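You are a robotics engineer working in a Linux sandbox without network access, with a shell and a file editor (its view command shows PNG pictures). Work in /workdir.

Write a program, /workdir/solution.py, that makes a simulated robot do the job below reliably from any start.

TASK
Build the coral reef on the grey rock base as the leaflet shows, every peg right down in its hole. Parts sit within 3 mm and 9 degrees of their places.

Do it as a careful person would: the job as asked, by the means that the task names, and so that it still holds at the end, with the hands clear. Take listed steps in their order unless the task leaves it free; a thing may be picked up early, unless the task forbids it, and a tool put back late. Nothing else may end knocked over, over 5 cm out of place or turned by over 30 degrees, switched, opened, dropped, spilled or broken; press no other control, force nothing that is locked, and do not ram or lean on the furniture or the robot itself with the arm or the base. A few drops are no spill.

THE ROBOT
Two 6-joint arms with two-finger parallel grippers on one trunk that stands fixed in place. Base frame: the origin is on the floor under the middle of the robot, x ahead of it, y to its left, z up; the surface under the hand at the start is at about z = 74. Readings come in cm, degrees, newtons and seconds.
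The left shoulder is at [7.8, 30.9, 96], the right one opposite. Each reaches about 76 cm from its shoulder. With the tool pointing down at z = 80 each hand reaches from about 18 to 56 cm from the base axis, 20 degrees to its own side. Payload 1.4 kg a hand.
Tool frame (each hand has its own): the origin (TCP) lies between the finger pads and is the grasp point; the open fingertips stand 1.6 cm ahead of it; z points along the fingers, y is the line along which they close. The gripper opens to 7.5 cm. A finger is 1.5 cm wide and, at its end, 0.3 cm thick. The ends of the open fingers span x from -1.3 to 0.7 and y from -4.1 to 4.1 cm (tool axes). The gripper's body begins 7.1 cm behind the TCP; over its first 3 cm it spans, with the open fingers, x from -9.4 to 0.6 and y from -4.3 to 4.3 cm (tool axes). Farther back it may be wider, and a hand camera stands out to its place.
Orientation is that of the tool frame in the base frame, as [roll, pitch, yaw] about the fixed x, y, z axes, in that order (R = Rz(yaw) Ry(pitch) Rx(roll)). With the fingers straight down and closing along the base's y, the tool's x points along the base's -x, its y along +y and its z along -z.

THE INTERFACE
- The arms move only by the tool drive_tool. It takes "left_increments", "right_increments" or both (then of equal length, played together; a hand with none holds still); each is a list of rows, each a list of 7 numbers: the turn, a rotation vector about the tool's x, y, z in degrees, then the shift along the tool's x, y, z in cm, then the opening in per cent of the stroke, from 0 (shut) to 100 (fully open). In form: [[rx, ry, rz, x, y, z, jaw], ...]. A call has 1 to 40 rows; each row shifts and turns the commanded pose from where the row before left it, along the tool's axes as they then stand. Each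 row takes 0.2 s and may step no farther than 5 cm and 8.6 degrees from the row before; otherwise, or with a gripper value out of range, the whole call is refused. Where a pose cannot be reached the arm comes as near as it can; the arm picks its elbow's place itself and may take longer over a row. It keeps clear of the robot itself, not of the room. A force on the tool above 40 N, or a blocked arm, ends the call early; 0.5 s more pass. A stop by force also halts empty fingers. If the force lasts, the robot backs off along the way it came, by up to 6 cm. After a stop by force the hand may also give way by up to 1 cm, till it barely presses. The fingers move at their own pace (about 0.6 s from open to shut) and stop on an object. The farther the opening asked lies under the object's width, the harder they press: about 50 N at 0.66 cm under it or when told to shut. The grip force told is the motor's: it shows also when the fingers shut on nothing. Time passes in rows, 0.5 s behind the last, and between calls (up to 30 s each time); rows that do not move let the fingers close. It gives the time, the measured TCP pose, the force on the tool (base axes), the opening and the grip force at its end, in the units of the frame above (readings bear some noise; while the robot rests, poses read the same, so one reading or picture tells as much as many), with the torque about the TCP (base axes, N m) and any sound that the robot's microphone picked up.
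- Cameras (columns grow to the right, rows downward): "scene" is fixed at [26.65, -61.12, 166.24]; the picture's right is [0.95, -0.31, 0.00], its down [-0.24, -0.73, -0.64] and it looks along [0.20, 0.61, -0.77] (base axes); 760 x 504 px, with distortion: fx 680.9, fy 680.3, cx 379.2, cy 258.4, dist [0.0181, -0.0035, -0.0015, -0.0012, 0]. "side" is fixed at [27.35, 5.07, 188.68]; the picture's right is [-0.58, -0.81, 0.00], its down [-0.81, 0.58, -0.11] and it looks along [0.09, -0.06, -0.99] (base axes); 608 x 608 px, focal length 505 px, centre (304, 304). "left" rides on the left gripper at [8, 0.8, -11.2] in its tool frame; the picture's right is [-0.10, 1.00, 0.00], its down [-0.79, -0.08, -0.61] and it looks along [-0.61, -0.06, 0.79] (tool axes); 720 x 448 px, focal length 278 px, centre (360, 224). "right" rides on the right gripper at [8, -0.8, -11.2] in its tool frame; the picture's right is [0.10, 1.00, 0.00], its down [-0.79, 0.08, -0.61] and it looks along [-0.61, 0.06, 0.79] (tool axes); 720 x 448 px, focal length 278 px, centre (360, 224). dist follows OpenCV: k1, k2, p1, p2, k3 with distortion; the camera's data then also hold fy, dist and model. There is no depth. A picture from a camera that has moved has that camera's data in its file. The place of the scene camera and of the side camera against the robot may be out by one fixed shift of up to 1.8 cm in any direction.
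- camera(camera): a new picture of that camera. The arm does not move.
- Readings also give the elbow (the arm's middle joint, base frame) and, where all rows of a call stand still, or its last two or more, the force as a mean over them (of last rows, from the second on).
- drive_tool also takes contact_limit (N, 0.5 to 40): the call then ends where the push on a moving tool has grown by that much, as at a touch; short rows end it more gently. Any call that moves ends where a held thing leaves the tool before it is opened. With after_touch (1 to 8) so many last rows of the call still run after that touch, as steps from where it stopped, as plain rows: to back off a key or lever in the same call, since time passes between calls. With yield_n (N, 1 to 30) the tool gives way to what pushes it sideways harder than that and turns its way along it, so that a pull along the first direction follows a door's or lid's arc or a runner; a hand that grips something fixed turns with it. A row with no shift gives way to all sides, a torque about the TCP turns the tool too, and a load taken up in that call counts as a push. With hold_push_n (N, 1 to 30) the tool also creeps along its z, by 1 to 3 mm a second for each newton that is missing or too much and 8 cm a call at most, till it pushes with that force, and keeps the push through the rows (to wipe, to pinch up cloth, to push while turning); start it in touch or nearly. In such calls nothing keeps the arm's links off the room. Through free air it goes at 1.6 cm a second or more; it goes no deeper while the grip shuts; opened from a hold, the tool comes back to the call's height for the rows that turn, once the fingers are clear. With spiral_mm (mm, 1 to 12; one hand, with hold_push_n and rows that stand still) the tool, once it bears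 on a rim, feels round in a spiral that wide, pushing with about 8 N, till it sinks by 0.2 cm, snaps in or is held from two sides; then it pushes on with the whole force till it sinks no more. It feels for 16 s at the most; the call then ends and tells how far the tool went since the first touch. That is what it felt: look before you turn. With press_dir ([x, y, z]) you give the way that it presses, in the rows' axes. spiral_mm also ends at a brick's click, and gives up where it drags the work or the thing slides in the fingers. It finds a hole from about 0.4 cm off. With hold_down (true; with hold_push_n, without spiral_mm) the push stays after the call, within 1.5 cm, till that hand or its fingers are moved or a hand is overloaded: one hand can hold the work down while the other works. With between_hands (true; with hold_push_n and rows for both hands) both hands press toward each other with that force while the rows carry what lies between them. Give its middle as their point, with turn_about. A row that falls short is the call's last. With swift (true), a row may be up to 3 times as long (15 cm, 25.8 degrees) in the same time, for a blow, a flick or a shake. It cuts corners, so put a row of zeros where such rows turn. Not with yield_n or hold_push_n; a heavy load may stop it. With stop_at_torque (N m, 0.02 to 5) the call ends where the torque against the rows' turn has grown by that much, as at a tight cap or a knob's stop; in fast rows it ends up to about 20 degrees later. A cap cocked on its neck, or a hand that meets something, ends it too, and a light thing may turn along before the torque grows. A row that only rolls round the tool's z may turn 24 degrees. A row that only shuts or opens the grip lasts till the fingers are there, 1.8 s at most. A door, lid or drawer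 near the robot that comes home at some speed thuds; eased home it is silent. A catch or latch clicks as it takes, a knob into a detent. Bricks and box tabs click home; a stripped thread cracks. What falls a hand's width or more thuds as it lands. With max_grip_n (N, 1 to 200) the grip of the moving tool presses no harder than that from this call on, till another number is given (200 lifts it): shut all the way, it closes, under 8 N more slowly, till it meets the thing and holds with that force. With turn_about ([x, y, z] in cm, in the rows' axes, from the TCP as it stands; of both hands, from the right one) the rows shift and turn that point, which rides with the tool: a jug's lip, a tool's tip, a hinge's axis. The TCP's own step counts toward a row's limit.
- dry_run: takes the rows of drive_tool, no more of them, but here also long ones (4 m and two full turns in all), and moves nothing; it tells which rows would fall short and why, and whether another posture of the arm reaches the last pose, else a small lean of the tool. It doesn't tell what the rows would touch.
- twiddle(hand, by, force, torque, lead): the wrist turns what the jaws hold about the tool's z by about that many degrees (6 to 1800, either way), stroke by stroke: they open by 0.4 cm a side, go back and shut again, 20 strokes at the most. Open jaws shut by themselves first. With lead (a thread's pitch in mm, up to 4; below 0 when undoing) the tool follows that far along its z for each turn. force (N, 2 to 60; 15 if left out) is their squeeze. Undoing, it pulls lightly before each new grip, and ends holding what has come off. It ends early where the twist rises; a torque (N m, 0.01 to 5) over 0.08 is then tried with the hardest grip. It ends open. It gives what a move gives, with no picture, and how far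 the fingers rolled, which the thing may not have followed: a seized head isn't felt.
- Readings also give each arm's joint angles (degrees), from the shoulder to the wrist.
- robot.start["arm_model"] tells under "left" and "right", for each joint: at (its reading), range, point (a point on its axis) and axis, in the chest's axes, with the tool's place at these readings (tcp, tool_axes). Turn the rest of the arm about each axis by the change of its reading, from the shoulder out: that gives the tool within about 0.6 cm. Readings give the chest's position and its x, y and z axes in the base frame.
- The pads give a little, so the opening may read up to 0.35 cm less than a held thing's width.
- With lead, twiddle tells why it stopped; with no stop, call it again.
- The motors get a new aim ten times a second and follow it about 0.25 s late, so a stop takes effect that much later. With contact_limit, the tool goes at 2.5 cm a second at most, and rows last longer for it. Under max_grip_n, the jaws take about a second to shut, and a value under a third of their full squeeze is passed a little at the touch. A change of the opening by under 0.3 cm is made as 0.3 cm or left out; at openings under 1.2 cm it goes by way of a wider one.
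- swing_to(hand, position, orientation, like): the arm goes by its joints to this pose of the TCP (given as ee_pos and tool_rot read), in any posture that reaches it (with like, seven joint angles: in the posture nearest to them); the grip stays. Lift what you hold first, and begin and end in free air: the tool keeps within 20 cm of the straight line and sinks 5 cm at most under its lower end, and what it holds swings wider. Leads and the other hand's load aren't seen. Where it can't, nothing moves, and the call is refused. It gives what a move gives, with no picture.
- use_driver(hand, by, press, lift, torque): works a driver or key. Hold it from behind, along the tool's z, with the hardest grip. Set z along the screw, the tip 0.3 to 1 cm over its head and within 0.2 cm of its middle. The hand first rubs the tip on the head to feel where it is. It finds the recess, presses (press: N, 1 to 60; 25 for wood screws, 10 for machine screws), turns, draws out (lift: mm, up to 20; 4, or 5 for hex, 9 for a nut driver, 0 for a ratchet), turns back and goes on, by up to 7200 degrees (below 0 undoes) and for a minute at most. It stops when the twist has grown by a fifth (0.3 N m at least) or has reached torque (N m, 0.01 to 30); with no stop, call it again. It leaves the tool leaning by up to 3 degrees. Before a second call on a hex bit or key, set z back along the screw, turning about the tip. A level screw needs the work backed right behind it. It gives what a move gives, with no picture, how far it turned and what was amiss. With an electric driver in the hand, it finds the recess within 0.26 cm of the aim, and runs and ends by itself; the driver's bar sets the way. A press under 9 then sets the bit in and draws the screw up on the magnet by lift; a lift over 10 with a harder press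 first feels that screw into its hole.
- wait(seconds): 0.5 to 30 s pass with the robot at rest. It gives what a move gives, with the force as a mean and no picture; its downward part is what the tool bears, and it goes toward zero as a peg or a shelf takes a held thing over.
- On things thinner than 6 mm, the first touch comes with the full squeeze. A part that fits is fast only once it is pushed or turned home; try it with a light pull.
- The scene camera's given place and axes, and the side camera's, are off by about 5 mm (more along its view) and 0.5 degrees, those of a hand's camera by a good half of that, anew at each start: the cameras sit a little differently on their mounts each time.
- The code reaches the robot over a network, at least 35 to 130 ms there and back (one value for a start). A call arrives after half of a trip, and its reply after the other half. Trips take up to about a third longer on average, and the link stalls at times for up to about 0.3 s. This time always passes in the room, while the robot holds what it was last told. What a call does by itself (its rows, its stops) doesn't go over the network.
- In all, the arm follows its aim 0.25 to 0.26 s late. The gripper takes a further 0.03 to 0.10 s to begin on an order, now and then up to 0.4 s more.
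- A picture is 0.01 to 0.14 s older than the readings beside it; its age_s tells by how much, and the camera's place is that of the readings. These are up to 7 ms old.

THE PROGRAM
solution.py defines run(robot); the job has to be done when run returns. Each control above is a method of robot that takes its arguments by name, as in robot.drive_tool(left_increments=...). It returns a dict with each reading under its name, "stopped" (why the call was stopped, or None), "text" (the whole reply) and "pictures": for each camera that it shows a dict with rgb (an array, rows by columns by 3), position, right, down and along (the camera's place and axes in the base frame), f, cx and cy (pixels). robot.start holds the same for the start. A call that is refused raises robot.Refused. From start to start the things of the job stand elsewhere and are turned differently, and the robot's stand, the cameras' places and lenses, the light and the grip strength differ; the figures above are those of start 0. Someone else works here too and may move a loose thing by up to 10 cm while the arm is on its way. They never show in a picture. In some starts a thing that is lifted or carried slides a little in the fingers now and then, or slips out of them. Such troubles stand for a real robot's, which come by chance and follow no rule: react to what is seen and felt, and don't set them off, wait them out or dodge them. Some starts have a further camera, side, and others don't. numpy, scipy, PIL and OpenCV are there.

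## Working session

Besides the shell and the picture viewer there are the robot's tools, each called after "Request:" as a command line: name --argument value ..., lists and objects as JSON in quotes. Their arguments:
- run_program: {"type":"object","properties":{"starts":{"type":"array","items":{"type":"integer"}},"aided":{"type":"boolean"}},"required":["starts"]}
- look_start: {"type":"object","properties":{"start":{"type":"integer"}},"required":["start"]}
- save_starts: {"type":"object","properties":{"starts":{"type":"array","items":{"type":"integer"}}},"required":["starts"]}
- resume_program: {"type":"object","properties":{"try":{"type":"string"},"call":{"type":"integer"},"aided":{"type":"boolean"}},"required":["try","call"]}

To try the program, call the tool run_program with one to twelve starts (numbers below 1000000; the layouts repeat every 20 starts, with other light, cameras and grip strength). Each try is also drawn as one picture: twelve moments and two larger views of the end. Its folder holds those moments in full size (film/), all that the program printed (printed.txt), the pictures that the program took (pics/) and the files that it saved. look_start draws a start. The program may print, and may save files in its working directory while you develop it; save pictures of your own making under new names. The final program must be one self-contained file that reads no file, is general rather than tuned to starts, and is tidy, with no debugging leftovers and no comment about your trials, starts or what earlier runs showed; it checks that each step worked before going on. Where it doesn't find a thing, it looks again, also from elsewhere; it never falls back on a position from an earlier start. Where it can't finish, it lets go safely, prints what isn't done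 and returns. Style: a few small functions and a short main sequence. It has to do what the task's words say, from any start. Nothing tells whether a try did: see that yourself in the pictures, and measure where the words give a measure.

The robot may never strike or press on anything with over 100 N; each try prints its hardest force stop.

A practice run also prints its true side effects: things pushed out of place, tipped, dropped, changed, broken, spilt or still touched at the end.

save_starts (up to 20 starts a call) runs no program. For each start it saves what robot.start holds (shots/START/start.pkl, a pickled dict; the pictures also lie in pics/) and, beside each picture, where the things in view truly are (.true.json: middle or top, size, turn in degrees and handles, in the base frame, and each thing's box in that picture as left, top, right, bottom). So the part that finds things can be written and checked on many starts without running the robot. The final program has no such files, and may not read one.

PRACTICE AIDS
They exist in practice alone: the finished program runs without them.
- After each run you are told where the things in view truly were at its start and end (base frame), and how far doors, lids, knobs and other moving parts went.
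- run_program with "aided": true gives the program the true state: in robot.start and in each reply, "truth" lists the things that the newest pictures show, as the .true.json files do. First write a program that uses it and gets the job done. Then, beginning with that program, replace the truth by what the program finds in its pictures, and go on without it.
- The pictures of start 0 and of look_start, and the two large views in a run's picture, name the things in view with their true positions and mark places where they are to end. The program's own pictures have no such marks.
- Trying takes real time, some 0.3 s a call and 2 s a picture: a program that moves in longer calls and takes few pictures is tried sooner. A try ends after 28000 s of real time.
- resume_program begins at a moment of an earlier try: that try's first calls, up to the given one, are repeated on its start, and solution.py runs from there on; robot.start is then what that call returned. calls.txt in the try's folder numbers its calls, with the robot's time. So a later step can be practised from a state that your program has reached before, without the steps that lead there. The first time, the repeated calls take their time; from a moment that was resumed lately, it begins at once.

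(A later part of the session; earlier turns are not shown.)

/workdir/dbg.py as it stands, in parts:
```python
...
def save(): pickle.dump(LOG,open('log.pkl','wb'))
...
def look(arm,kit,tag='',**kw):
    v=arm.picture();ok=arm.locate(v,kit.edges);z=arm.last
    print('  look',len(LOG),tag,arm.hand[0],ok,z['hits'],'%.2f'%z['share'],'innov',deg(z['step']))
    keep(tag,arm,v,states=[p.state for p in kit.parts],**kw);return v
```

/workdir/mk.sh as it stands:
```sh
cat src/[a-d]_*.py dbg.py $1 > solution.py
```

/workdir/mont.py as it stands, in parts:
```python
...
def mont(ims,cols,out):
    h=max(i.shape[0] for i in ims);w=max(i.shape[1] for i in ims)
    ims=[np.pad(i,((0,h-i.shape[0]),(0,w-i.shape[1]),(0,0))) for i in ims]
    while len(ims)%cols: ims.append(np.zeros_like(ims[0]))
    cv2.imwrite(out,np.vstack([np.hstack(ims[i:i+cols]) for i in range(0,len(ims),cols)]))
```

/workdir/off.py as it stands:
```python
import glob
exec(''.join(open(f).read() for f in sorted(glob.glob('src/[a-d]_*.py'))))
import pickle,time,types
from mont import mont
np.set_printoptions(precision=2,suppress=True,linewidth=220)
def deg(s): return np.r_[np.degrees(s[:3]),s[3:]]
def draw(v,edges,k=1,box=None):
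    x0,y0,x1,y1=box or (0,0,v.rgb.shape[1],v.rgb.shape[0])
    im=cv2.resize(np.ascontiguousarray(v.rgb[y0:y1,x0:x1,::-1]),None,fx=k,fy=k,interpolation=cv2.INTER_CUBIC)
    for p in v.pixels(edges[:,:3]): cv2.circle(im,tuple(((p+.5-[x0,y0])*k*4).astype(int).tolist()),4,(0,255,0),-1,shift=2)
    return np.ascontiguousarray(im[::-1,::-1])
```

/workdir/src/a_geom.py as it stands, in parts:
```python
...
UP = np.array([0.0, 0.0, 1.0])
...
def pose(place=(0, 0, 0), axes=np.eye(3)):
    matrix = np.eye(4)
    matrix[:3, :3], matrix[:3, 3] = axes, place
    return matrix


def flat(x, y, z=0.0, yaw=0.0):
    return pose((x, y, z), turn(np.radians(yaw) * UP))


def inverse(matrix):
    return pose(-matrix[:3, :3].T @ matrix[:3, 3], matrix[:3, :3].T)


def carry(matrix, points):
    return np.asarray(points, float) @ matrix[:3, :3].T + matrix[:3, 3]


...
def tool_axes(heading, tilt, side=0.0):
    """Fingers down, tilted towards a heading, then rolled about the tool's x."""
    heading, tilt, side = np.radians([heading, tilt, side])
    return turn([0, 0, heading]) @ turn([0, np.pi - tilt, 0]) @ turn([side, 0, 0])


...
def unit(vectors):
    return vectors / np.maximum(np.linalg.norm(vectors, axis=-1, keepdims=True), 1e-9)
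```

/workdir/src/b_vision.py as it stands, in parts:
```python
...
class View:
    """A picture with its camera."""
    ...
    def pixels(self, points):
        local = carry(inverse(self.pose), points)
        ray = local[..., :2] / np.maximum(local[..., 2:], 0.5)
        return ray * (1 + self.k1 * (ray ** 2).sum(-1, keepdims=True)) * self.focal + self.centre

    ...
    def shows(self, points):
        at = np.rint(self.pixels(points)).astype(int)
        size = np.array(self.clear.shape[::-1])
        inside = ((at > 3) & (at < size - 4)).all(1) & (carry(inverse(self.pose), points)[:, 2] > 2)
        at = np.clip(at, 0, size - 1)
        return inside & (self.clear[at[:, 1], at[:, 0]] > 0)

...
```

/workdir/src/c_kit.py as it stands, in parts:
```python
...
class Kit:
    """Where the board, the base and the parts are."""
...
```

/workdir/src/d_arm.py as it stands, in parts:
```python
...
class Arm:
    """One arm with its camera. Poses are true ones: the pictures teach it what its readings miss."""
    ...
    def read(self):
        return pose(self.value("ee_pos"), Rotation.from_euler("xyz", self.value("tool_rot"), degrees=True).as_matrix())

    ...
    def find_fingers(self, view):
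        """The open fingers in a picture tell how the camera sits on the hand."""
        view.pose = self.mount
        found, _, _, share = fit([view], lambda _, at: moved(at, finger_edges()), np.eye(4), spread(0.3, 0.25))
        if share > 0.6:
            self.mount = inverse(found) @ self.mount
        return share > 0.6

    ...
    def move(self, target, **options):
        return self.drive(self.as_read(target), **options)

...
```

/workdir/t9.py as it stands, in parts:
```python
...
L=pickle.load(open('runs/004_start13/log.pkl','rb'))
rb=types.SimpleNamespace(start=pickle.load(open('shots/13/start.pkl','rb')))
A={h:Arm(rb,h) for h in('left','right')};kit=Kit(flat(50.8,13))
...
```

View /workdir/start0/pics/000_scene.png

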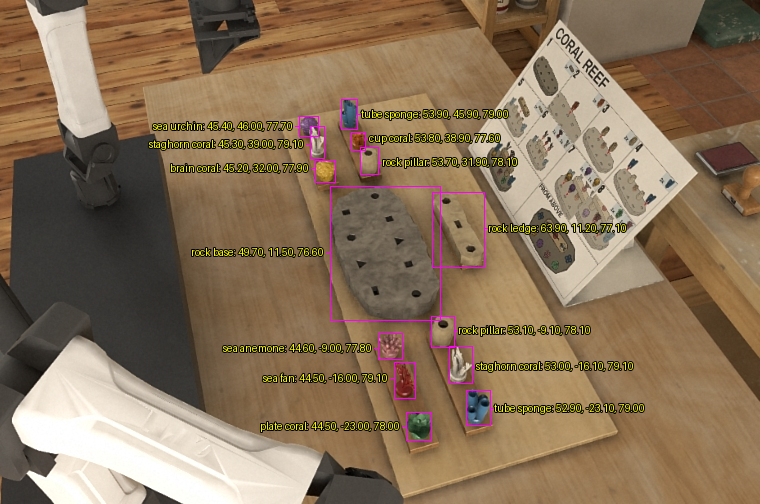

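View /workdir/runs/006_start13/film.png

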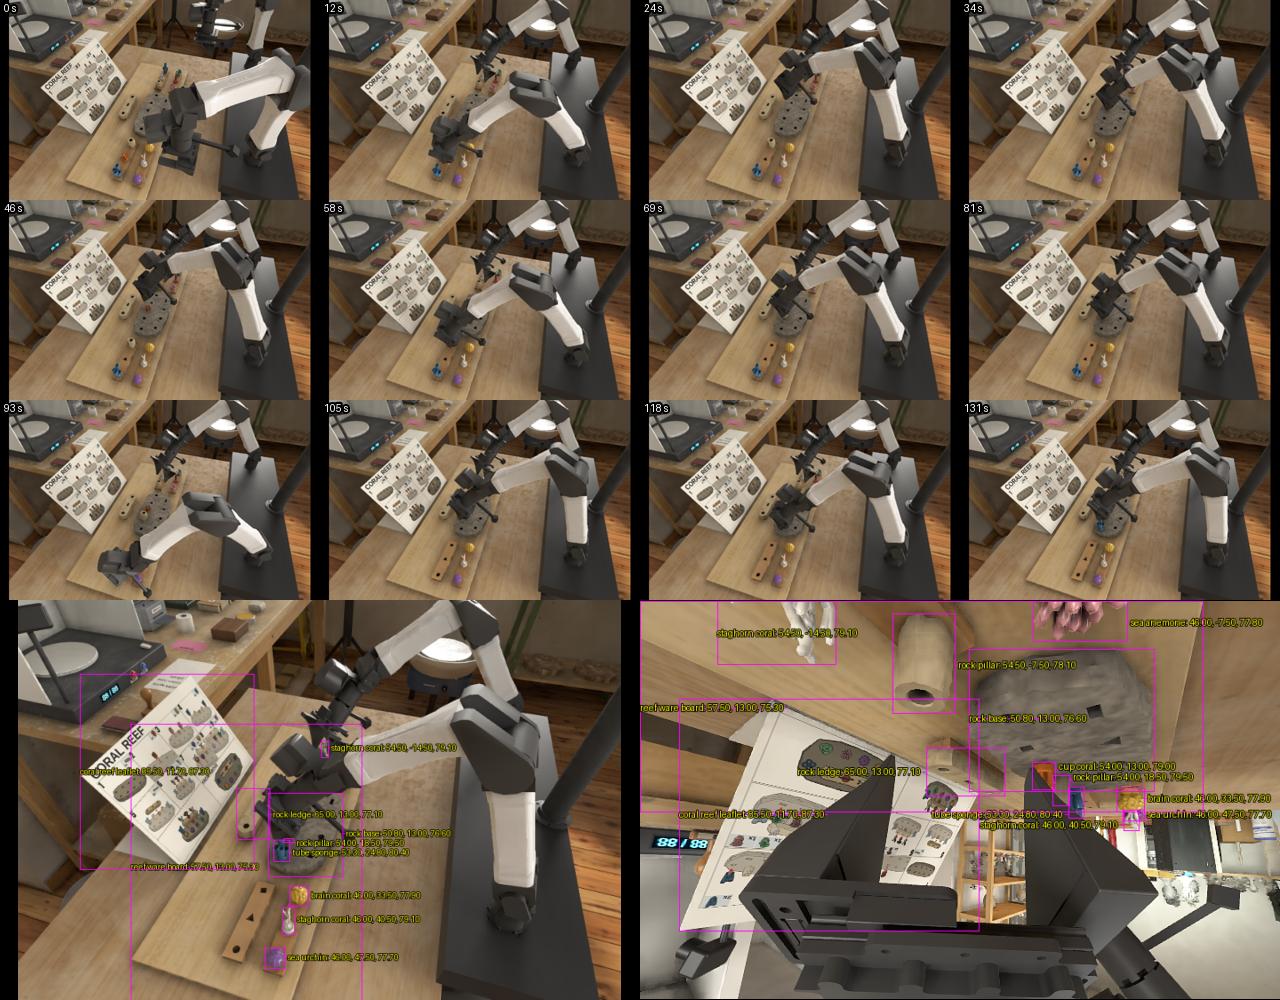

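```bash
cd /workdir && cat runs/006_start13/printed.txt | head -90; cat shots/13/pics/*scene*.true.json | head -c 5000; ls shots/13/pics runs/006_start13/film
```

```text
True
True
  look 0  r True 246 0.84 innov [-1.11  2.32 -1.06 -0.16 -0.37 -0.29]
  look 1  r True 223 0.81 innov [-0.    0.18 -0.11  0.04 -0.   -0.07]
  look 2  l True 235 0.89 innov [-0.05  3.04 -0.32 -0.15  0.26 -0.34]
  look 3 pre l True 54 0.90 innov [-0.19  0.06 -0.34  0.11 -0.36 -0.02]
  look 4 at l True 17 1.00 innov [ 0.09  0.13  0.02 -0.07  0.04 -0.05]
at l 16.6 F [-0.5, -0.8, 0.6] w 4.61 0.0 aim-read [ 0.09 -0.   -0.04] ('off', array([-0.02, -0.06,  0.21,  0.04, -0.01, -0.03])) 
shut l 17.9 F [-0.3, -0.3, -1.1] w 2.66 54.6 aim-read [ 0.08  0.02 -0.05] ('off', array([-0.02, -0.06,  0.21,  0.05, -0.03, -0.02])) 
  look 5 shut l True 14 0.88 innov [ 0.02 -0.01 -0.05  0.01 -0.    0.01]
shut l 17.9 F [-0.3, -0.3, -1.1] w 2.66 54.6 aim-read [ 0.08  0.02 -0.05] ('off', array([-0.04, -0.09,  0.17,  0.06, -0.03, -0.01])) 
lift l 19.8 F [-0.6, -1.0, -1.0] w 2.69 54.5 aim-read [ 0.24 -0.03  0.61]  
  look 6 lift l True 63 0.91 innov [-0.03  0.06  0.13 -0.04  0.01 -0.04]
truth ([54.4, 40.5, 79.4], 30.0, 0, [77.2, 81.6]) est [54.31 40.57 79.41] [ 0.05  0.74 30.21]
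  look 7 over l True 164 0.89 innov [ 0.18 -0.18  0.15  0.13  0.17  0.03]
  look 8 hover l True 153 0.85 innov [ 0.03  0.01 -0.    0.05  0.04 -0.04]
  look 9 obs r True 223 0.80 innov [ 0.01 -0.03  0.22 -0.02  0.07 -0.01]
truth ([54.0, 12.9, 80.5], -1.0, 0, [78.3, 82.7]) est [53.94 13.01 80.53] [ 0.08  0.33 -0.02]
hover l 29.9 F [2.5, -1.5, 0.2] w 2.69 55.0 aim-read [-0.03 -0.11 -0.04] ('off', array([ 0.08,  0.33, -0.02, -0.05,  0.01,  1.54])) 
down l 31.5 F [0.8, 0.2, 0.5] w 2.69 54.6 aim-read [-0.07 -0.09 -0.26] ('off', array([ 0.08,  0.33, -0.02,  0.01, -0.01,  1.45])) 
down l 32.8 F [0.4, 0.4, 0.3] w 2.69 54.9 aim-read [-0.01  0.01 -0.26] ('off', array([ 0.08,  0.33, -0.12, -0.05, -0.1 ,  1.16])) 
down l 34.2 F [0.0, -0.4, 1.5] w 2.69 55.0 aim-read [ 0.02 -0.05 -0.35] ('off', array([ 0.18,  0.4 , -0.06, -0.06,  0.  ,  0.95])) 
  look 10 down l True 149 0.82 innov [-0.   -0.04  0.01 -0.   -0.01  0.03]
  look 11 obs r True 216 0.78 innov [ 0.   -0.01  0.05 -0.    0.03 -0.  ]
down l 35.7 F [-0.7, -0.2, 0.1] w 2.69 54.9 aim-read [ 0.08 -0.13 -0.49] ('off', array([ 0.3 ,  0.34,  0.04, -0.1 ,  0.07,  0.84])) 
down l 37.0 F [0.5, 0.0, 1.0] w 2.69 55.2 aim-read [ 0.08 -0.19 -0.17] ('off', array([ 0.33,  0.44,  0.05, -0.05,  0.1 ,  0.22])) 
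down l 38.5 F [-1.7, 1.0, 1.8] w 2.69 55.0 aim-read [ 0.11 -0.21 -0.26] ('off', array([ 0.33,  0.44,  0.05, -0.06,  0.07,  0.01])) 
  look 12 down l True 146 0.78 innov [ 0.13 -0.04  0.08  0.01  0.01  0.03]
  look 13 obs r True 198 0.71 innov [ 0.    0.02  0.02 -0.01  0.02 -0.01]
down l 40.1 F [-1.6, 2.0, 3.1] w 2.69 55.1 aim-read [ 0.16 -0.2  -0.54] ('off', array([ 0.43,  0.43,  0.11, -0.07,  0.03,  0.01])) 
down l 41.4 F [-1.8, 0.2, 4.1] w 2.69 54.6 aim-read [ 0.18 -0.21 -0.82] ('off', array([ 0.43,  0.43,  0.11, -0.06,  0.02, -0.01])) 
down l 42.8 F [-3.4, 1.3, 5.7] w 2.69 54.9 aim-read [ 0.2  -0.21 -1.1 ] ('off', array([ 0.51,  0.4 ,  0.17, -0.05,  0.01, -0.03])) 
  look 14 down l True 152 0.82 innov [ 0.02 -0.05  0.05  0.03  0.08  0.06]
  look 15 obs r True 206 0.74 innov [ 0.01 -0.    0.06 -0.01  0.02 -0.  ]
open l 44.3 F [-1.0, 0.4, 2.7] w 4.61 0.1 aim-read [-0.19 -0.07 -0.92] ('off', array([ 0.1 , -0.47,  0.27,  0.37, -0.07, -0.18])) 
  look 16 obs r True 205 0.78 innov [-0.01  0.    0.01 -0.    0.01 -0.01]
  look 17 pre l True 140 0.84 innov [-0.15 -0.02 -0.12 -0.03 -0.07 -0.  ]
  look 18 at l True 111 0.83 innov [-0.06 -0.08  0.    0.   -0.    0.01]
at l 56.8 F [2.4, 0.4, 0.1] w 5.41 0.0 aim-read [ 0.18 -0.01  0.37] ('off', array([ 0.03,  0.04, -0.26,  0.05,  0.  , -0.02])) 
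shut l 58.2 F [0.9, 0.6, -0.4] w 3.46 54.7 aim-read [ 0.18 -0.12  0.39] ('off', array([ 0.05, -0.05,  0.04,  0.05,  0.11, -0.04])) 
  look 19 shut l True 92 0.82 innov [ 0.02  0.04 -0.14 -0.02 -0.05 -0.04]
shut l 58.2 F [0.9, 0.6, -0.4] w 3.46 54.7 aim-read [ 0.18 -0.12  0.39] ('off', array([ 0.13, -0.  , -0.08,  0.03,  0.08, -0.08])) 
lift l 60.0 F [0.3, 0.4, -1.7] w 3.46 54.5 aim-read [0.5  0.01 0.88]  
  look 20 lift l True 148 0.85 innov [-0.04  0.01  0.13 -0.02  0.08 -0.06]
truth ([54.1, 33.5, 80.1], 15.0, 1, [77.3, 82.8]) est [54.13 33.47 80.06] [-0.01  0.75 15.06]
  look 21 over l True 172 0.86 innov [ 0.06 -0.12  0.11  0.06  0.1   0.06]
  look 22 hover l True 167 0.82 innov [ 0.04  0.02 -0.04 -0.02 -0.08 -0.07]
  look 23 obs r True 226 0.76 innov [-0.02  0.    0.09 -0.02  0.04 -0.02]
truth ([54.0, 18.4, 81.0], 0.0, 0, [78.3, 83.7]) est [53.98 18.38 80.98] [-0.03  0.23 -0.1 ]
hover l 69.5 F [0.2, -0.7, -1.2] w 3.46 55.2 aim-read [ 0.46 -0.08  0.5 ] ('off', array([-0.03,  0.23,  0.  ,  0.03, -0.01,  1.45])) 
down l 70.8 F [0.4, 0.1, -0.9] w 3.46 55.1 aim-read [0.4  0.02 0.34] ('off', array([-0.11, -0.26, -0.  ,  0.08, -0.1 ,  1.3 ])) 
down l 72.2 F [0.4, -0.7, -0.5] w 3.46 54.6 aim-read [0.29 0.03 0.07] ('off', array([-0.17, -0.55, -0.  ,  0.15, -0.06,  1.27])) 
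down l 73.5 F [-0.7, 0.1, 0.2] w 3.46 55.0 aim-read [0.27 0.03 0.03] ('off', array([-0.17, -0.55, -0.  ,  0.09, -0.03,  1.01])) 
  look 24 down l True 148 0.80 innov [-0.05 -0.07 -0.1  -0.   -0.12  0.03]
  look 25 obs r True 223 0.75 innov [-0.    0.01  0.03 -0.01  0.02 -0.01]
down l 75.1 F [-1.7, 0.4, -0.5] w 3.46 54.8 aim-read [ 0.31  0.05 -0.06] ('off', array([-0.13, -0.61, -0.05, -0.  , -0.09,  0.84])) 
down l 76.4 F [-0.2, 0.4, -0.8] w 3.46 54.8 aim-read [ 0.38 -0.    0.12] ('off', array([-0.12, -0.52, -0.05, -0.07,  0.01,  0.37])) 
down l 77.8 F [0.6, -0.1, -0.3] w 3.46 54.9 aim-read [0.36 0.01 0.03] ('off', array([-0.11, -0.52,  0.05, -0.01, -0.01,  0.16])) 
  look 26 down l True 142 0.77 innov [ 0.04 -0.07 -0.09 -0.   -0.06  0.02]
  look 27 obs r True 223 0.75 innov [-0.01 -0.01  0.04 -0.01  0.02 -0.01]
down l 79.3 F [-0.5, -0.1, 1.5] w 3.46 54.6 aim-read [ 0.36  0.02 -0.09] ('off', array([-0.07, -0.55, -0.03, -0.01, -0.03, -0.  ])) 
down l 80.7 F [-1.1, 0.1, 3.3] w 3.46 54.9 aim-read [ 0.36  0.04 -0.36] ('off', array([-0.07, -0.55, -0.03, -0.01, -0.03, -0.03])) 
down l 82.0 F [-2.3, -1.1, 3.6] w 3.46 55.1 aim-read [ 0.36  0.05 -0.64] ('off', array([-0.07, -0.55, -0.03, -0.01, -0.03, -0.05])) 
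  look 28 down l True 140 0.77 innov [-0.01 -0.06 -0.01  0.01 -0.03  0.06]
  look 29 obs r True 228 0.77 innov [-0.   -0.    0.05 -0.01  0.02 -0.01]
open l 83.6 F [-0.2, 0.0, 0.6] w 5.38 0.0 aim-read [ 0.06  0.1  -0.42] ('off', array([-0.37, -1.23, -0.13,  0.3 , -0.09, -0.23])) 
  look 30 obs r True 224 0.80 innov [-0.02  0.    0.01 -0.01  0.01 -0.01]
  look 31 pre l True 61 0.91 innov [ 0.01 -0.03  0.07  0.01  0.05  0.  ]
  look 32 at l True 33 0.85 innov [-0.04  0.13  0.32 -0.15  0.17 -0.04]
at l 97.9 F [2.0, 2.7, -0.3] w 4.77 0.0 aim-read [0.28 0.1  0.35] ('off', array([ 0.03,  0.03, -0.09, -0.1 , -0.08, -0.07])) 
shut l 99.8 F [0.7, 0.1, 0.0] w 3.26 55.1 aim-read [0.31 0.08 0.39] ('off', array([-0.04,  0.05, -0.05, -0.13, -0.06, -0.11])) 
  look 33 shut l True 31 0.78 innov [ 0.09  0.14  0.05 -0.02 -0.04 -0.04]
shut l 99.8 F [0.7, 0.1, 0.0] w 3.26 55.1 aim-read [0.31 0.08 0.39] ('off', array([ 0.05,  0.15, -0.13, -0.11, -0.18, -0.14])) 
lift l 101.6 F [-0.2, 0.1, -1.5] w 3.26 55.1 aim-read [0.51 0.15 0.74]  
  look 34 lift l True 77 0.90 innov [-0.01  0.03 -0.08  0.02 -0.06 -0.06]
truth ([54.3, 47.3, 81.2], -15.0, 2, [77.5, 84.9]) est [54.36 47.38 81.11] [ -0.22   0.28 -15.06]
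  look 35 over l True 165 0.95 innov [-0.05 -0.12 -0.05  0.05 -0.    0.12]
  look 36 hover l True 112 0.93 innov [ 0.01  0.09 -0.05 -0.03 -0.05 -0.07]
  look 37 obs r True 189 0.67 innov [-0.02 -0.01  0.1  -0.02  0.03 -0.02]
truth ([53.1, 24.6, 82.0], 1.0, 2, [78.3, 85.6]) est [53.24 24.76 81.91] [-0.16  0.05 -0.1 ]
hover l 115.4 F [0.7, 0.7, -1.2] w 3.26 53.6 aim-read [ 0.53 -0.19  0.52] ('off', array([-0.  , -0.05,  0.03,  0.03,  0.03,  1.49])) 
down l 116.8 F [0.1, 0.5, -0.5] w 3.26 53.3 aim-read [ 0.44 -0.1   0.19] ('off', array([ 0.01, -0.25,  0.02,  0.11, -0.06,  1.52])) 
down l 118.1 F [-0.5, -0.1, 0.5] w 3.26 53.9 aim-read [ 0.26 -0.06  0.04] ('off', array([-0.07, -0.55, -0.04,  0.23, -0.07,  1.37])) 
down l 119.5 F [-1.3, -0.7, -0.2] w 3.26 53.6 aim-read [ 0.24 -0.05 -0.  ] ('off', array([-0.06, -0.55,  0.06,  0.14, -0.04,  1.11])) 
  look 38 down l True 102 0.89 innov [-0.01 -0.05 -0.07  0.02  0.01  0.01]
  look 39 obs r True 186 0.66 innov [ 0.01 -0.    0.03 -0.01  0.03 -0.02]
down l 121.0 F [0.8, 0.4, 0.0] w 3.26 54.0 aim-read [ 0.23 -0.04 -0.06] ('off', array([-0.06, -0.63,  0.01,  0.1 , -0.02,  0.9 ])) 
down l 122.4 F [1.2, 0.7, 0.4] w 3.26 53.5 aim-read [ 0.19 -0.08 -0.08] ('off', array([-0.05, -0.83,  0.01,  0.08,  0.03,  0.62])) 
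down l 123.7 F [-0.2, -0.4, -0.5] w 3.26 53.8 aim-read [ 0.16 -0.03 -0.04] ('off', array([ 0.02, -0.83, -0.02,  0.07, -0.04,  0.29])) 
  look 40 down l True 92 0.82 innov [-0.03 -0.05  0.1   0.03  0.05  0.01]
{"time_s": 0.0, "things": [{"name": "rock base", "centre": [50.8, 13.0, 76.6], "size": [29.5, 15.6, 2.8], "yaw": -90.0, "tilt": 0, "foot_top_z": [75.2, 78.0], "box": [315, 231, 409, 348]}, {"name": "cup coral", "centre": [54.5, 40.5, 77.6], "size": [2.8, 2.8, 4.4], "yaw": -60.0, "tilt": 0, "foot_top_z": [75.4, 79.8], "box": [282, 386, 301, 407]}, {"name": "tube sponge", "centre": [54.5, 47.5, 79.0], "size": [3.7, 3.4, 7.2], "yaw": -105.0, "tilt": 0, "foot_top_z": [75.4, 82.6], "box": [260, 412, 283, 448]}, {"name": "tube sponge", "centre": [54.5, -21.5, 79.0], "size": [3.7, 3.4, 7.2], "yaw": -90.0, "tilt": 0, "foot_top_z": [75.4, 82.6], "box": [387, 159, 401, 186]}, {"name": "staghorn coral", "centre": [46.0, 40.5, 79.1], "size": [3.7, 2.6, 7.4], "yaw": -65.0, "tilt": 0, "foot_top_z": [75.4, 82.8], "box": [333, 387, 348, 422]}, {"name": "staghorn coral", "centre": [54.5, -14.5, 79.1], "size": [3.7, 2.6, 7.4], "yaw": -75.0, "tilt": 0, "foot_top_z": [75.4, 82.8], "box": [381, 176, 391, 203]}, {"name": "sea fan", "centre": [46.0, -14.5, 79.1], "size": [5.2, 2.6, 7.4], "yaw": -80.0, "tilt": 0, "foot_top_z": [75.4, 82.8], "box": [414, 183, 426, 209]}, {"name": "brain coral", "centre": [46.0, 33.5, 77.9], "size": [3.9, 3.9, 5.1], "yaw": -90.0, "tilt": 0, "foot_top_z": [75.4, 80.5], "box": [342, 362, 365, 385]}, {"name": "sea urchin", "centre": [46.0, 47.5, 77.7], "size": [3.9, 3.8, 4.6], "yaw": -110.0, "tilt": 0, "foot_top_z": [75.4, 80.0], "box": [311, 438, 336, 464]}, {"name": "sea anemone", "centre": [46.0, -7.5, 77.8], "size": [3.2, 3.7, 4.9], "yaw": -115.0, "tilt": 0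, "foot_top_z": [75.4, 80.3], "box": [405, 210, 420, 228]}, {"name": "plate coral", "centre": [46.0, -21.5, 78.0], "size": [3.9, 3.5, 5.2], "yaw": -70.0, "tilt": 0, "foot_top_z": [75.4, 80.6], "box": [420, 174, 434, 192]}, {"name": "rock pillar", "centre": [54.5, 33.5, 78.1], "size": [3.6, 3.6, 5.4], "yaw": -75.0, "tilt": 0, "foot_top_z": [75.4, 80.8], "box": [297, 346, 319, 373]}, {"name": "rock pillar", "centre": [54.5, -7.5, 78.1], "size": [3.6, 3.6, 5.4], "yaw": -120.0, "tilt": 0, "foot_top_z": [75.4, 80.8], "box": [370, 200, 385, 223]}, {"name": "rock ledge", "centre": [65.0, 13.0, 77.1], "size": [16.8, 4.4, 3.3], "yaw": -90.0, "tilt": 0, "foot_top_z": [75.5, 78.8], "box": [275, 237, 323, 301]}]}runs/006_start13/film:
00_0s.png
01_12s.png
02_24s.png
03_34s.png
04_46s.png
05_58s.png
06_69s.png
07_81s.png
08_93s.png
09_105s.png
10_118s.png
11_131s.png

shots/13/pics:
000_left.json
000_left.png
000_left.true.json
000_right.json
000_right.png
000_right.true.json
000_scene.json
000_scene.png
000_scene.true.json
000_side.json
000_side.png
000_side.true.json
```

```bash
cd /workdir && cat mont.py; for r in 003 004 005 006; do python3 - <<EOF
import pickle,glob,numpy as np
np.set_printoptions(precision=1,suppress=True)
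d=glob.glob('runs/${r}*')[0]
L=pickle.load(open(d+'/log.pkl','rb'))
print(d,type(L),len(L), list(L[0].keys()) if isinstance(L,list) else list(L.keys())[:10])
EOF
done; ls runs/004_start13/pics | head -100 | tr '\n' ' '; ls runs/005_start13/pics | tr '\n' ' '; ls runs/003_start13/pics | tr '\n' ' '; cat exp3.py
```

```text
import cv2,numpy as np,sys
def mont(ims,cols,out):
    h=max(i.shape[0] for i in ims);w=max(i.shape[1] for i in ims)
    ims=[np.pad(i,((0,h-i.shape[0]),(0,w-i.shape[1]),(0,0))) for i in ims]
    while len(ims)%cols: ims.append(np.zeros_like(ims[0]))
    cv2.imwrite(out,np.vstack([np.hstack(ims[i:i+cols]) for i in range(0,len(ims),cols)]))
runs/003_start13 <class 'list'> 13 ['stopped', 'text', 'taken', 'truth', 'pictures']
runs/004_start13 <class 'list'> 78 ['tag', 'hand', 'pic', 'r', 'cmd', 'truth']
runs/005_start13 <class 'list'> 8 ['tag', 'hand', 'pic', 'r', 'cmd', 'truth']
runs/006_start13 <class 'list'> 45 ['tag', 'hand', 'rgb', 'pose', 'clear', 'tool', 'read', 'aim', 'mount', 'q', 'width', 'force', 'time', 'states']
000_left.json 000_left.png 000_right.json 000_right.png 000_scene.json 000_scene.png 000_side.json 000_side.png 003_left.json 003_left.png 005_left.json 005_left.png 007_left.json 007_left.png 010_left.json 010_left.png 012_left.json 012_left.png 014_left.json 014_left.png 016_left.json 016_left.png 018_left.json 018_left.png 020_left.json 020_left.png 022_left.json 022_left.png 025_left.json 025_left.png 027_left.json 027_left.png 029_left.json 029_left.png 031_left.json 031_left.png 033_left.json 033_left.png 035_left.json 035_left.png 037_left.json 037_left.png 040_left.json 040_left.png 042_left.json 042_left.png 044_left.json 044_left.png 046_left.json 046_left.png 048_left.json 048_left.png 050_left.json 050_left.png 052_left.json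 052_left.png 055_left.json 055_left.png 057_left.json 057_left.png 059_left.json 059_left.png 061_left.json 061_left.png 063_left.json 063_left.png 065_left.json 065_left.png 067_left.json 067_left.png 070_left.json 070_left.png 072_left.json 072_left.png 074_left.json 074_left.png 076_left.json 076_left.png 078_left.json 078_left.png 080_left.json 080_left.png 082_left.json 082_left.png 085_left.json 085_left.png 087_left.json 087_left.png 089_left.json 089_left.png 091_left.json 091_left.png 093_left.json 093_left.png 096_left.json 096_left.png 098_left.json 098_left.png 100_left.json 100_left.png 000_left.json 000_left.png 000_right.json 000_right.png 000_scene.json 000_scene.png 000_side.json 000_side.png 006_right.json 006_right.png 008_right.json 008_right.png 010_right.json 010_right.png 011_left.json 011_left.png 013_right.json 013_right.png 014_left.json 014_left.png 017_right.json 017_right.png 019_right.json 019_right.png 000_left.json 000_left.png 000_right.json 000_right.png 000_scene.json 000_scene.png 000_side.json 000_side.png 003_left.json 003_left.png 005_left.json 005_left.png 007_left.json 007_left.png 010_left.json 010_left.png 013_left.json 013_left.png 015_left.json 015_left.png 017_left.json 017_left.png 019_left.json 019_left.png 022_left.json 022_left.png 024_left.json 024_left.png 026_left.json 026_left.png 029_right.json 029_right.png 031_right.json 031_right.png def run(robot):
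    L,R=Arm(robot,'left'),Arm(robot,'right')
    L.swing(pose(toolR(0,30),(45,20,98)))
    L.go(pose(toolR(0,30),(46,4,96)))
    R.swing(pose(toolR(45,40),(36,-18,104)))
    R.go(pose(toolR(90,50),(38,-10,104)));R.snap()
    R.go(pose(toolR(90,50),(43,-9,102)));R.snap()
    L.jaw=35;L.go(L.cmd,still=4);R.snap();L.snap()
    L.jaw=0;L.go(L.cmd,still=4);R.snap();L.snap()
    L.jaw=100;L.go(pose(toolR(-60,10),(44,5,96)));R.snap()
    L.go(pose(toolR(50,30),(48,10,96)));R.snap()
    save()
```

```bash
cd /workdir && python3 - <<'EOF'
import cv2,glob
from mont import mont
fs=['006_right','008_right','017_right','019_right']
mont([cv2.imread(f'runs/005_start13/pics/{f}.png')[::-1,::-1].copy() for f in fs],2,'v/a.png')
EOF
```

```text
(no output)
```

View /workdir/v/a.png

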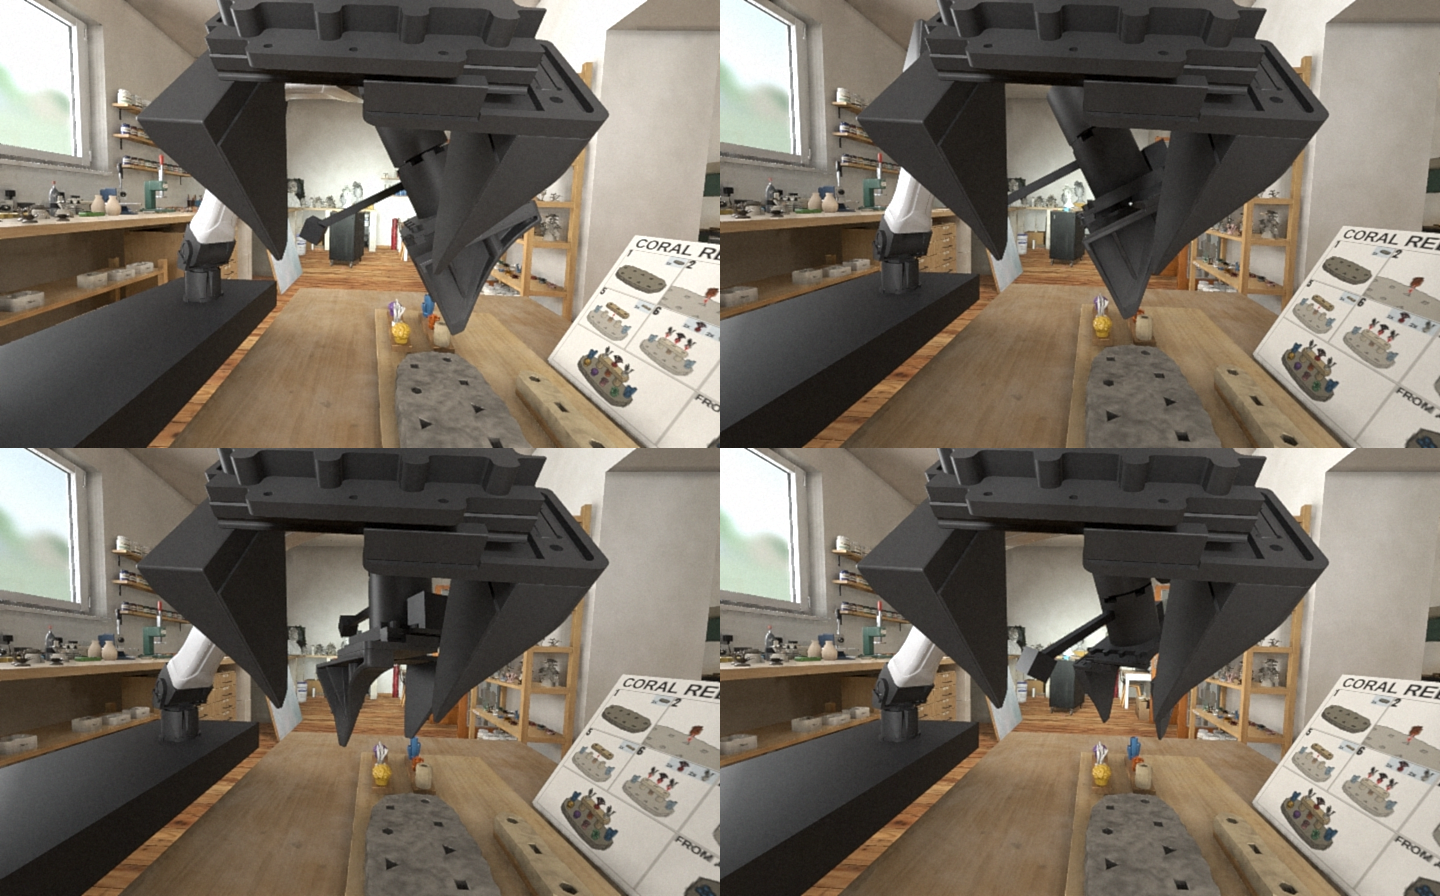

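```bash
cd /workdir && cat > exp5.py <<'EOF'
def run(robot):
    kit=Kit(flat(50.8,13));L,R=Arm(robot,'left'),Arm(robot,'right')
    for a in(L,R): print(a.find_fingers(View(robot.start['pictures'][a.hand])))
    R.move(pose((47,-14,92),tool_axes(30,25)));look(R,kit)
    for y in (-21.5,-14.5,-7.5):
        R.move(pose((47,y,86),tool_axes(0,40)));look(R,kit)
    for y in (-7.5,-14.5,-21.5):
        R.move(pose((55,y,86),tool_axes(0,30)));look(R,kit)
    for x,y in ((46,-21.5),(46,-14.5),(46,-7.5),(54,-14.5),(54,-21.5)):
        R.move(pose((x,y,86),tool_axes(65,35)));look(R,kit)
    for x,y in ((54,-21.5),(50,-14.5),(47,-9)):
        R.move(pose((x,y,86),tool_axes(-40,35)));look(R,kit)
    R.move(pose((35,-30,97),tool_axes(0,10)))
    L.move(pose((52,26,92),tool_axes(-10,20)));look(L,kit)
    for y in (47.5,40.5,33.5):
        L.move(pose((47,y,86),tool_axes(0,40)));look(L,kit)
    for y in (33.5,40.5,47.5):
        L.move(pose((55,y,86),tool_axes(0,30)));look(L,kit)
    for x,y in ((46,47.5),(46,40.5),(46,33.5),(54,40.5)):
        L.move(pose((x,y,86),tool_axes(-65,35)));look(L,kit)
    for x,y in ((54,47.5),(46,47.5),(46,40.5),(46,33.5)):
        L.move(pose((x,y,86),tool_axes(65,35)));look(L,kit)
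    L.move(pose((55,25,92),tool_axes(-20,35)));look(L,kit)
    L.move(pose((64,13,86),tool_axes(-20,35)));look(L,kit)
    L.move(pose((64,15,87),tool_axes(-55,35)));look(L,kit)
    L.move(pose((64,15,86),tool_axes(-90,35,-16)));look(L,kit)
    save()
EOF
sh mk.sh exp5.py
```

```text
(no output)
```

Request:
run_program --starts '[13]' --aided true

```text
start 13: the program ran to its end; ended at 62 s after 69 calls; force stops 0; side effects: none; picture: runs/007_start13/film.png
truly, at the start (base frame, cm): rock base middle [50.8, 13.0, 76.6], turned -90.0 degrees; cup coral middle [54.5, 40.5, 77.6], turned -60.0 degrees; tube sponge middle [54.5, 47.5, 79.0], turned -105.0 degrees; tube sponge middle [54.5, -21.5, 79.0], turned -90.0 degrees; staghorn coral middle [46.0, 40.5, 79.1], turned -65.0 degrees; staghorn coral middle [54.5, -14.5, 79.1], turned -75.0 degrees; sea fan middle [46.0, -14.5, 79.1], turned -80.0 degrees; brain coral middle [46.0, 33.5, 77.9], turned -90.0 degrees; sea urchin middle [46.0, 47.5, 77.7], turned -110.0 degrees; sea anemone middle [46.0, -7.5, 77.8], turned -115.0 degrees; plate coral middle [46.0, -21.5, 78.0], turned -70.0 degrees; rock pillar middle [54.5, 33.5, 78.1], turned -75.0 degrees; rock pillar middle [54.5, -7.5, 78.1], turned -120.0 degrees; rock ledge middle [65.0, 13.0, 77.1], turned -90.0 degrees
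truly, at the end (base frame, cm): rock base middle [50.8, 13.0, 76.6], turned -90.0 degrees; cup coral middle [54.5, 40.5, 77.6], turned -60.0 degrees; tube sponge middle [54.5, 47.5, 79.0], turned -105.0 degrees; tube sponge middle [54.5, -21.5, 79.0], turned -90.0 degrees; staghorn coral middle [46.0, 40.5, 79.1], turned -65.0 degrees; staghorn coral middle [54.5, -14.5, 79.1], turned -75.0 degrees; sea fan middle [46.0, -14.5, 79.1], turned -80.0 degrees; brain coral middle [46.0, 33.5, 77.9], turned -90.0 degrees; sea urchin middle [46.0, 47.5, 77.7], turned -110.0 degrees; sea anemone middle [46.0, -7.5, 77.8], turned -115.0 degrees; plate coral middle [46.0, -21.5, 78.0], turned -70.0 degrees; rock pillar middle [54.5, 33.5, 78.1], turned -75.0 degrees; rock pillar middle [54.5, -7.5, 78.1], turned -120.0 degrees; rock ledge middle [65.0, 13.0, 77.1], turned -90.0 degrees; reef ware board middle [57.5, 13.0, 75.3], turned -90.0 degrees; coral reef leaflet middle [85.5, 11.7, 87.3], turned -90.0 degrees
True
True
  look 0  r True 248 0.85 innov [-0.97  2.27 -1.04 -0.19 -0.37 -0.36]
  look 1  r True 102 0.82 innov [ 0.36 -0.02  0.04  0.05  0.12 -0.07]
  look 2  r True 138 0.84 innov [ 0.1  -0.06 -0.14  0.05 -0.09  0.06]
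  look 3  r True 180 0.88 innov [-0.06  0.01 -0.01  0.02 -0.1  -0.02]
  look 4  r True 113 0.88 innov [-0.12  0.03 -0.14  0.06 -0.03 -0.05]
  look 5  r True 82 0.78 innov [-0.09  0.02  0.03 -0.03  0.02 -0.02]
  look 6  r True 54 0.78 innov [ 0.15  0.07 -0.08  0.    0.02 -0.03]
  look 7  r True 197 0.83 innov [-0.18 -0.12 -0.06  0.1  -0.07  0.02]
  look 8  r True 194 0.81 innov [-0.09 -0.13 -0.05  0.05 -0.03  0.02]
  look 9  r True 185 0.82 innov [-0.22 -0.09 -0.    0.04 -0.06 -0.04]
  look 10  r True 130 0.82 innov [-0.03  0.11 -0.15 -0.03  0.01  0.01]
  look 11  r True 93 0.79 innov [ 0.01  0.05  0.05 -0.02  0.1  -0.02]
  look 12  r False 93 0.79 innov [ 0.01  0.05  0.05 -0.02  0.1  -0.02]
  look 13  r True 34 0.87 innov [-0.07  0.18  0.14 -0.12  0.01  0.05]
  look 14  r True 79 0.94 innov [ 0.06 -0.   -0.19  0.01 -0.07 -0.06]
  look 15  l True 230 0.88 innov [-0.05  3.   -0.32 -0.21  0.29 -0.4 ]
  look 16  l True 117 0.85 innov [ 0.08  0.05  0.06 -0.01 -0.31 -0.05]
  look 17  l True 145 0.85 innov [ 0.04  0.03  0.06  0.01  0.06 -0.01]
  look 18  l True 181 0.87 innov [-0.03 -0.   -0.05  0.05 -0.07 -0.  ]
  look 19  l True 127 0.88 innov [ 0.02 -0.04  0.01  0.02  0.03  0.03]
  look 20  l True 117 0.93 innov [ 0.06  0.06  0.11 -0.   -0.01 -0.04]
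  look 21  l True 72 0.87 innov [-0.01  0.02  0.08 -0.03  0.03 -0.01]
  look 22  l True 202 0.88 innov [ 0.4  -0.24 -0.1   0.17  0.02  0.03]
  look 23  l True 193 0.86 innov [ 0.13  0.11  0.13 -0.08  0.12 -0.06]
  look 24  l True 178 0.86 innov [ 0.09  0.03 -0.03  0.01  0.01 -0.01]
  look 25  l True 140 0.81 innov [-0.06  0.02 -0.04  0.02 -0.09  0.01]
  look 26  l False 140 0.81 innov [-0.06  0.02 -0.04  0.02 -0.09  0.01]
  look 27  l False 140 0.81 innov [-0.06  0.02 -0.04  0.02 -0.09  0.01]
  look 28  l True 43 0.88 innov [-0.34 -0.03 -0.03 -0.01 -0.12 -0.02]
  look 29  l True 68 0.85 innov [-0.17  0.05 -0.24 -0.   -0.14 -0.03]
  look 30  l True 165 0.88 innov [ 0.21 -0.06 -0.12  0.05  0.06  0.02]
  look 31  l True 55 0.89 innov [ 0.2   0.19  0.14 -0.04  0.23 -0.09]
  look 32  l True 154 0.81 innov [ 0.61  1.45 -0.   -0.68  0.04 -0.87]
  look 33  l True 170 0.91 innov [-0.11 -1.04  0.11  0.37 -0.01  0.58]
```

```bash
cd /workdir && python3 - <<'EOF'
exec(open('off.py').read())
L=pickle.load(open('runs/007_start13/log.pkl','rb'))
import json
def mkview(l):
    pic=pickle.load(open('shots/13/start.pkl','rb'))['pictures'][l['hand']]
    v=View({**pic,'rgb':l['rgb']});v.pose=l['pose'];v.clear=l['clear'];return v
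kit=Kit(flat(50.8,13))
views=[mkview(l) for l in L]
def crop(v,P,half=4.5,n=300):
    # virtual upright camera aimed at the part
    eye=v.pose[:3,3];z=unit(P-eye);x=unit(np.cross(z,UP));y=np.cross(z,x)
    g=np.linspace(-half,half,n);pts=P+g[None,:,None]*x+g[:,None,None]*y
    return cv2.remap(v.rgb[:,:,::-1].copy(),v.pixels(pts).astype(np.float32),None,cv2.INTER_CUBIC)
for name,idxs in (('a',[6,7,8]),('b',[9,10,11]),('c',[12,0,3])):
  ims=[]
  for i in idxs:
    p=kit.parts[i];S=kit.board@p.seat;P=carry(S,[0,0,p.height/2]);c=[]
    for k,v in enumerate(views):
        ok=v.shows(carry(S,[[0,0,0],[0,0,p.height*.9],[0,0,p.height/2]])).all()
        if ok: c.append((np.linalg.norm(v.pose[:3,3]-P),k))
    c.sort()
    for d,k in (c[:5]+[c[0]]*5)[:5]:
        im=crop(views[k],P,4 if p.height>5 else 3);e=carry(inverse(S),views[k].pose[:3,3])
        cv2.putText(im,f"{i} v{k} az{np.degrees(np.arctan2(e[1],e[0])):.0f} el{np.degrees(np.arctan2(e[2]-p.height/2,np.hypot(*e[:2]))):.0f}",(3,14),0,.5,(0,255,255),1);ims.append(im)
  mont(ims,5,f'v/{name}.png')
EOF
```

```text
(no output)
```

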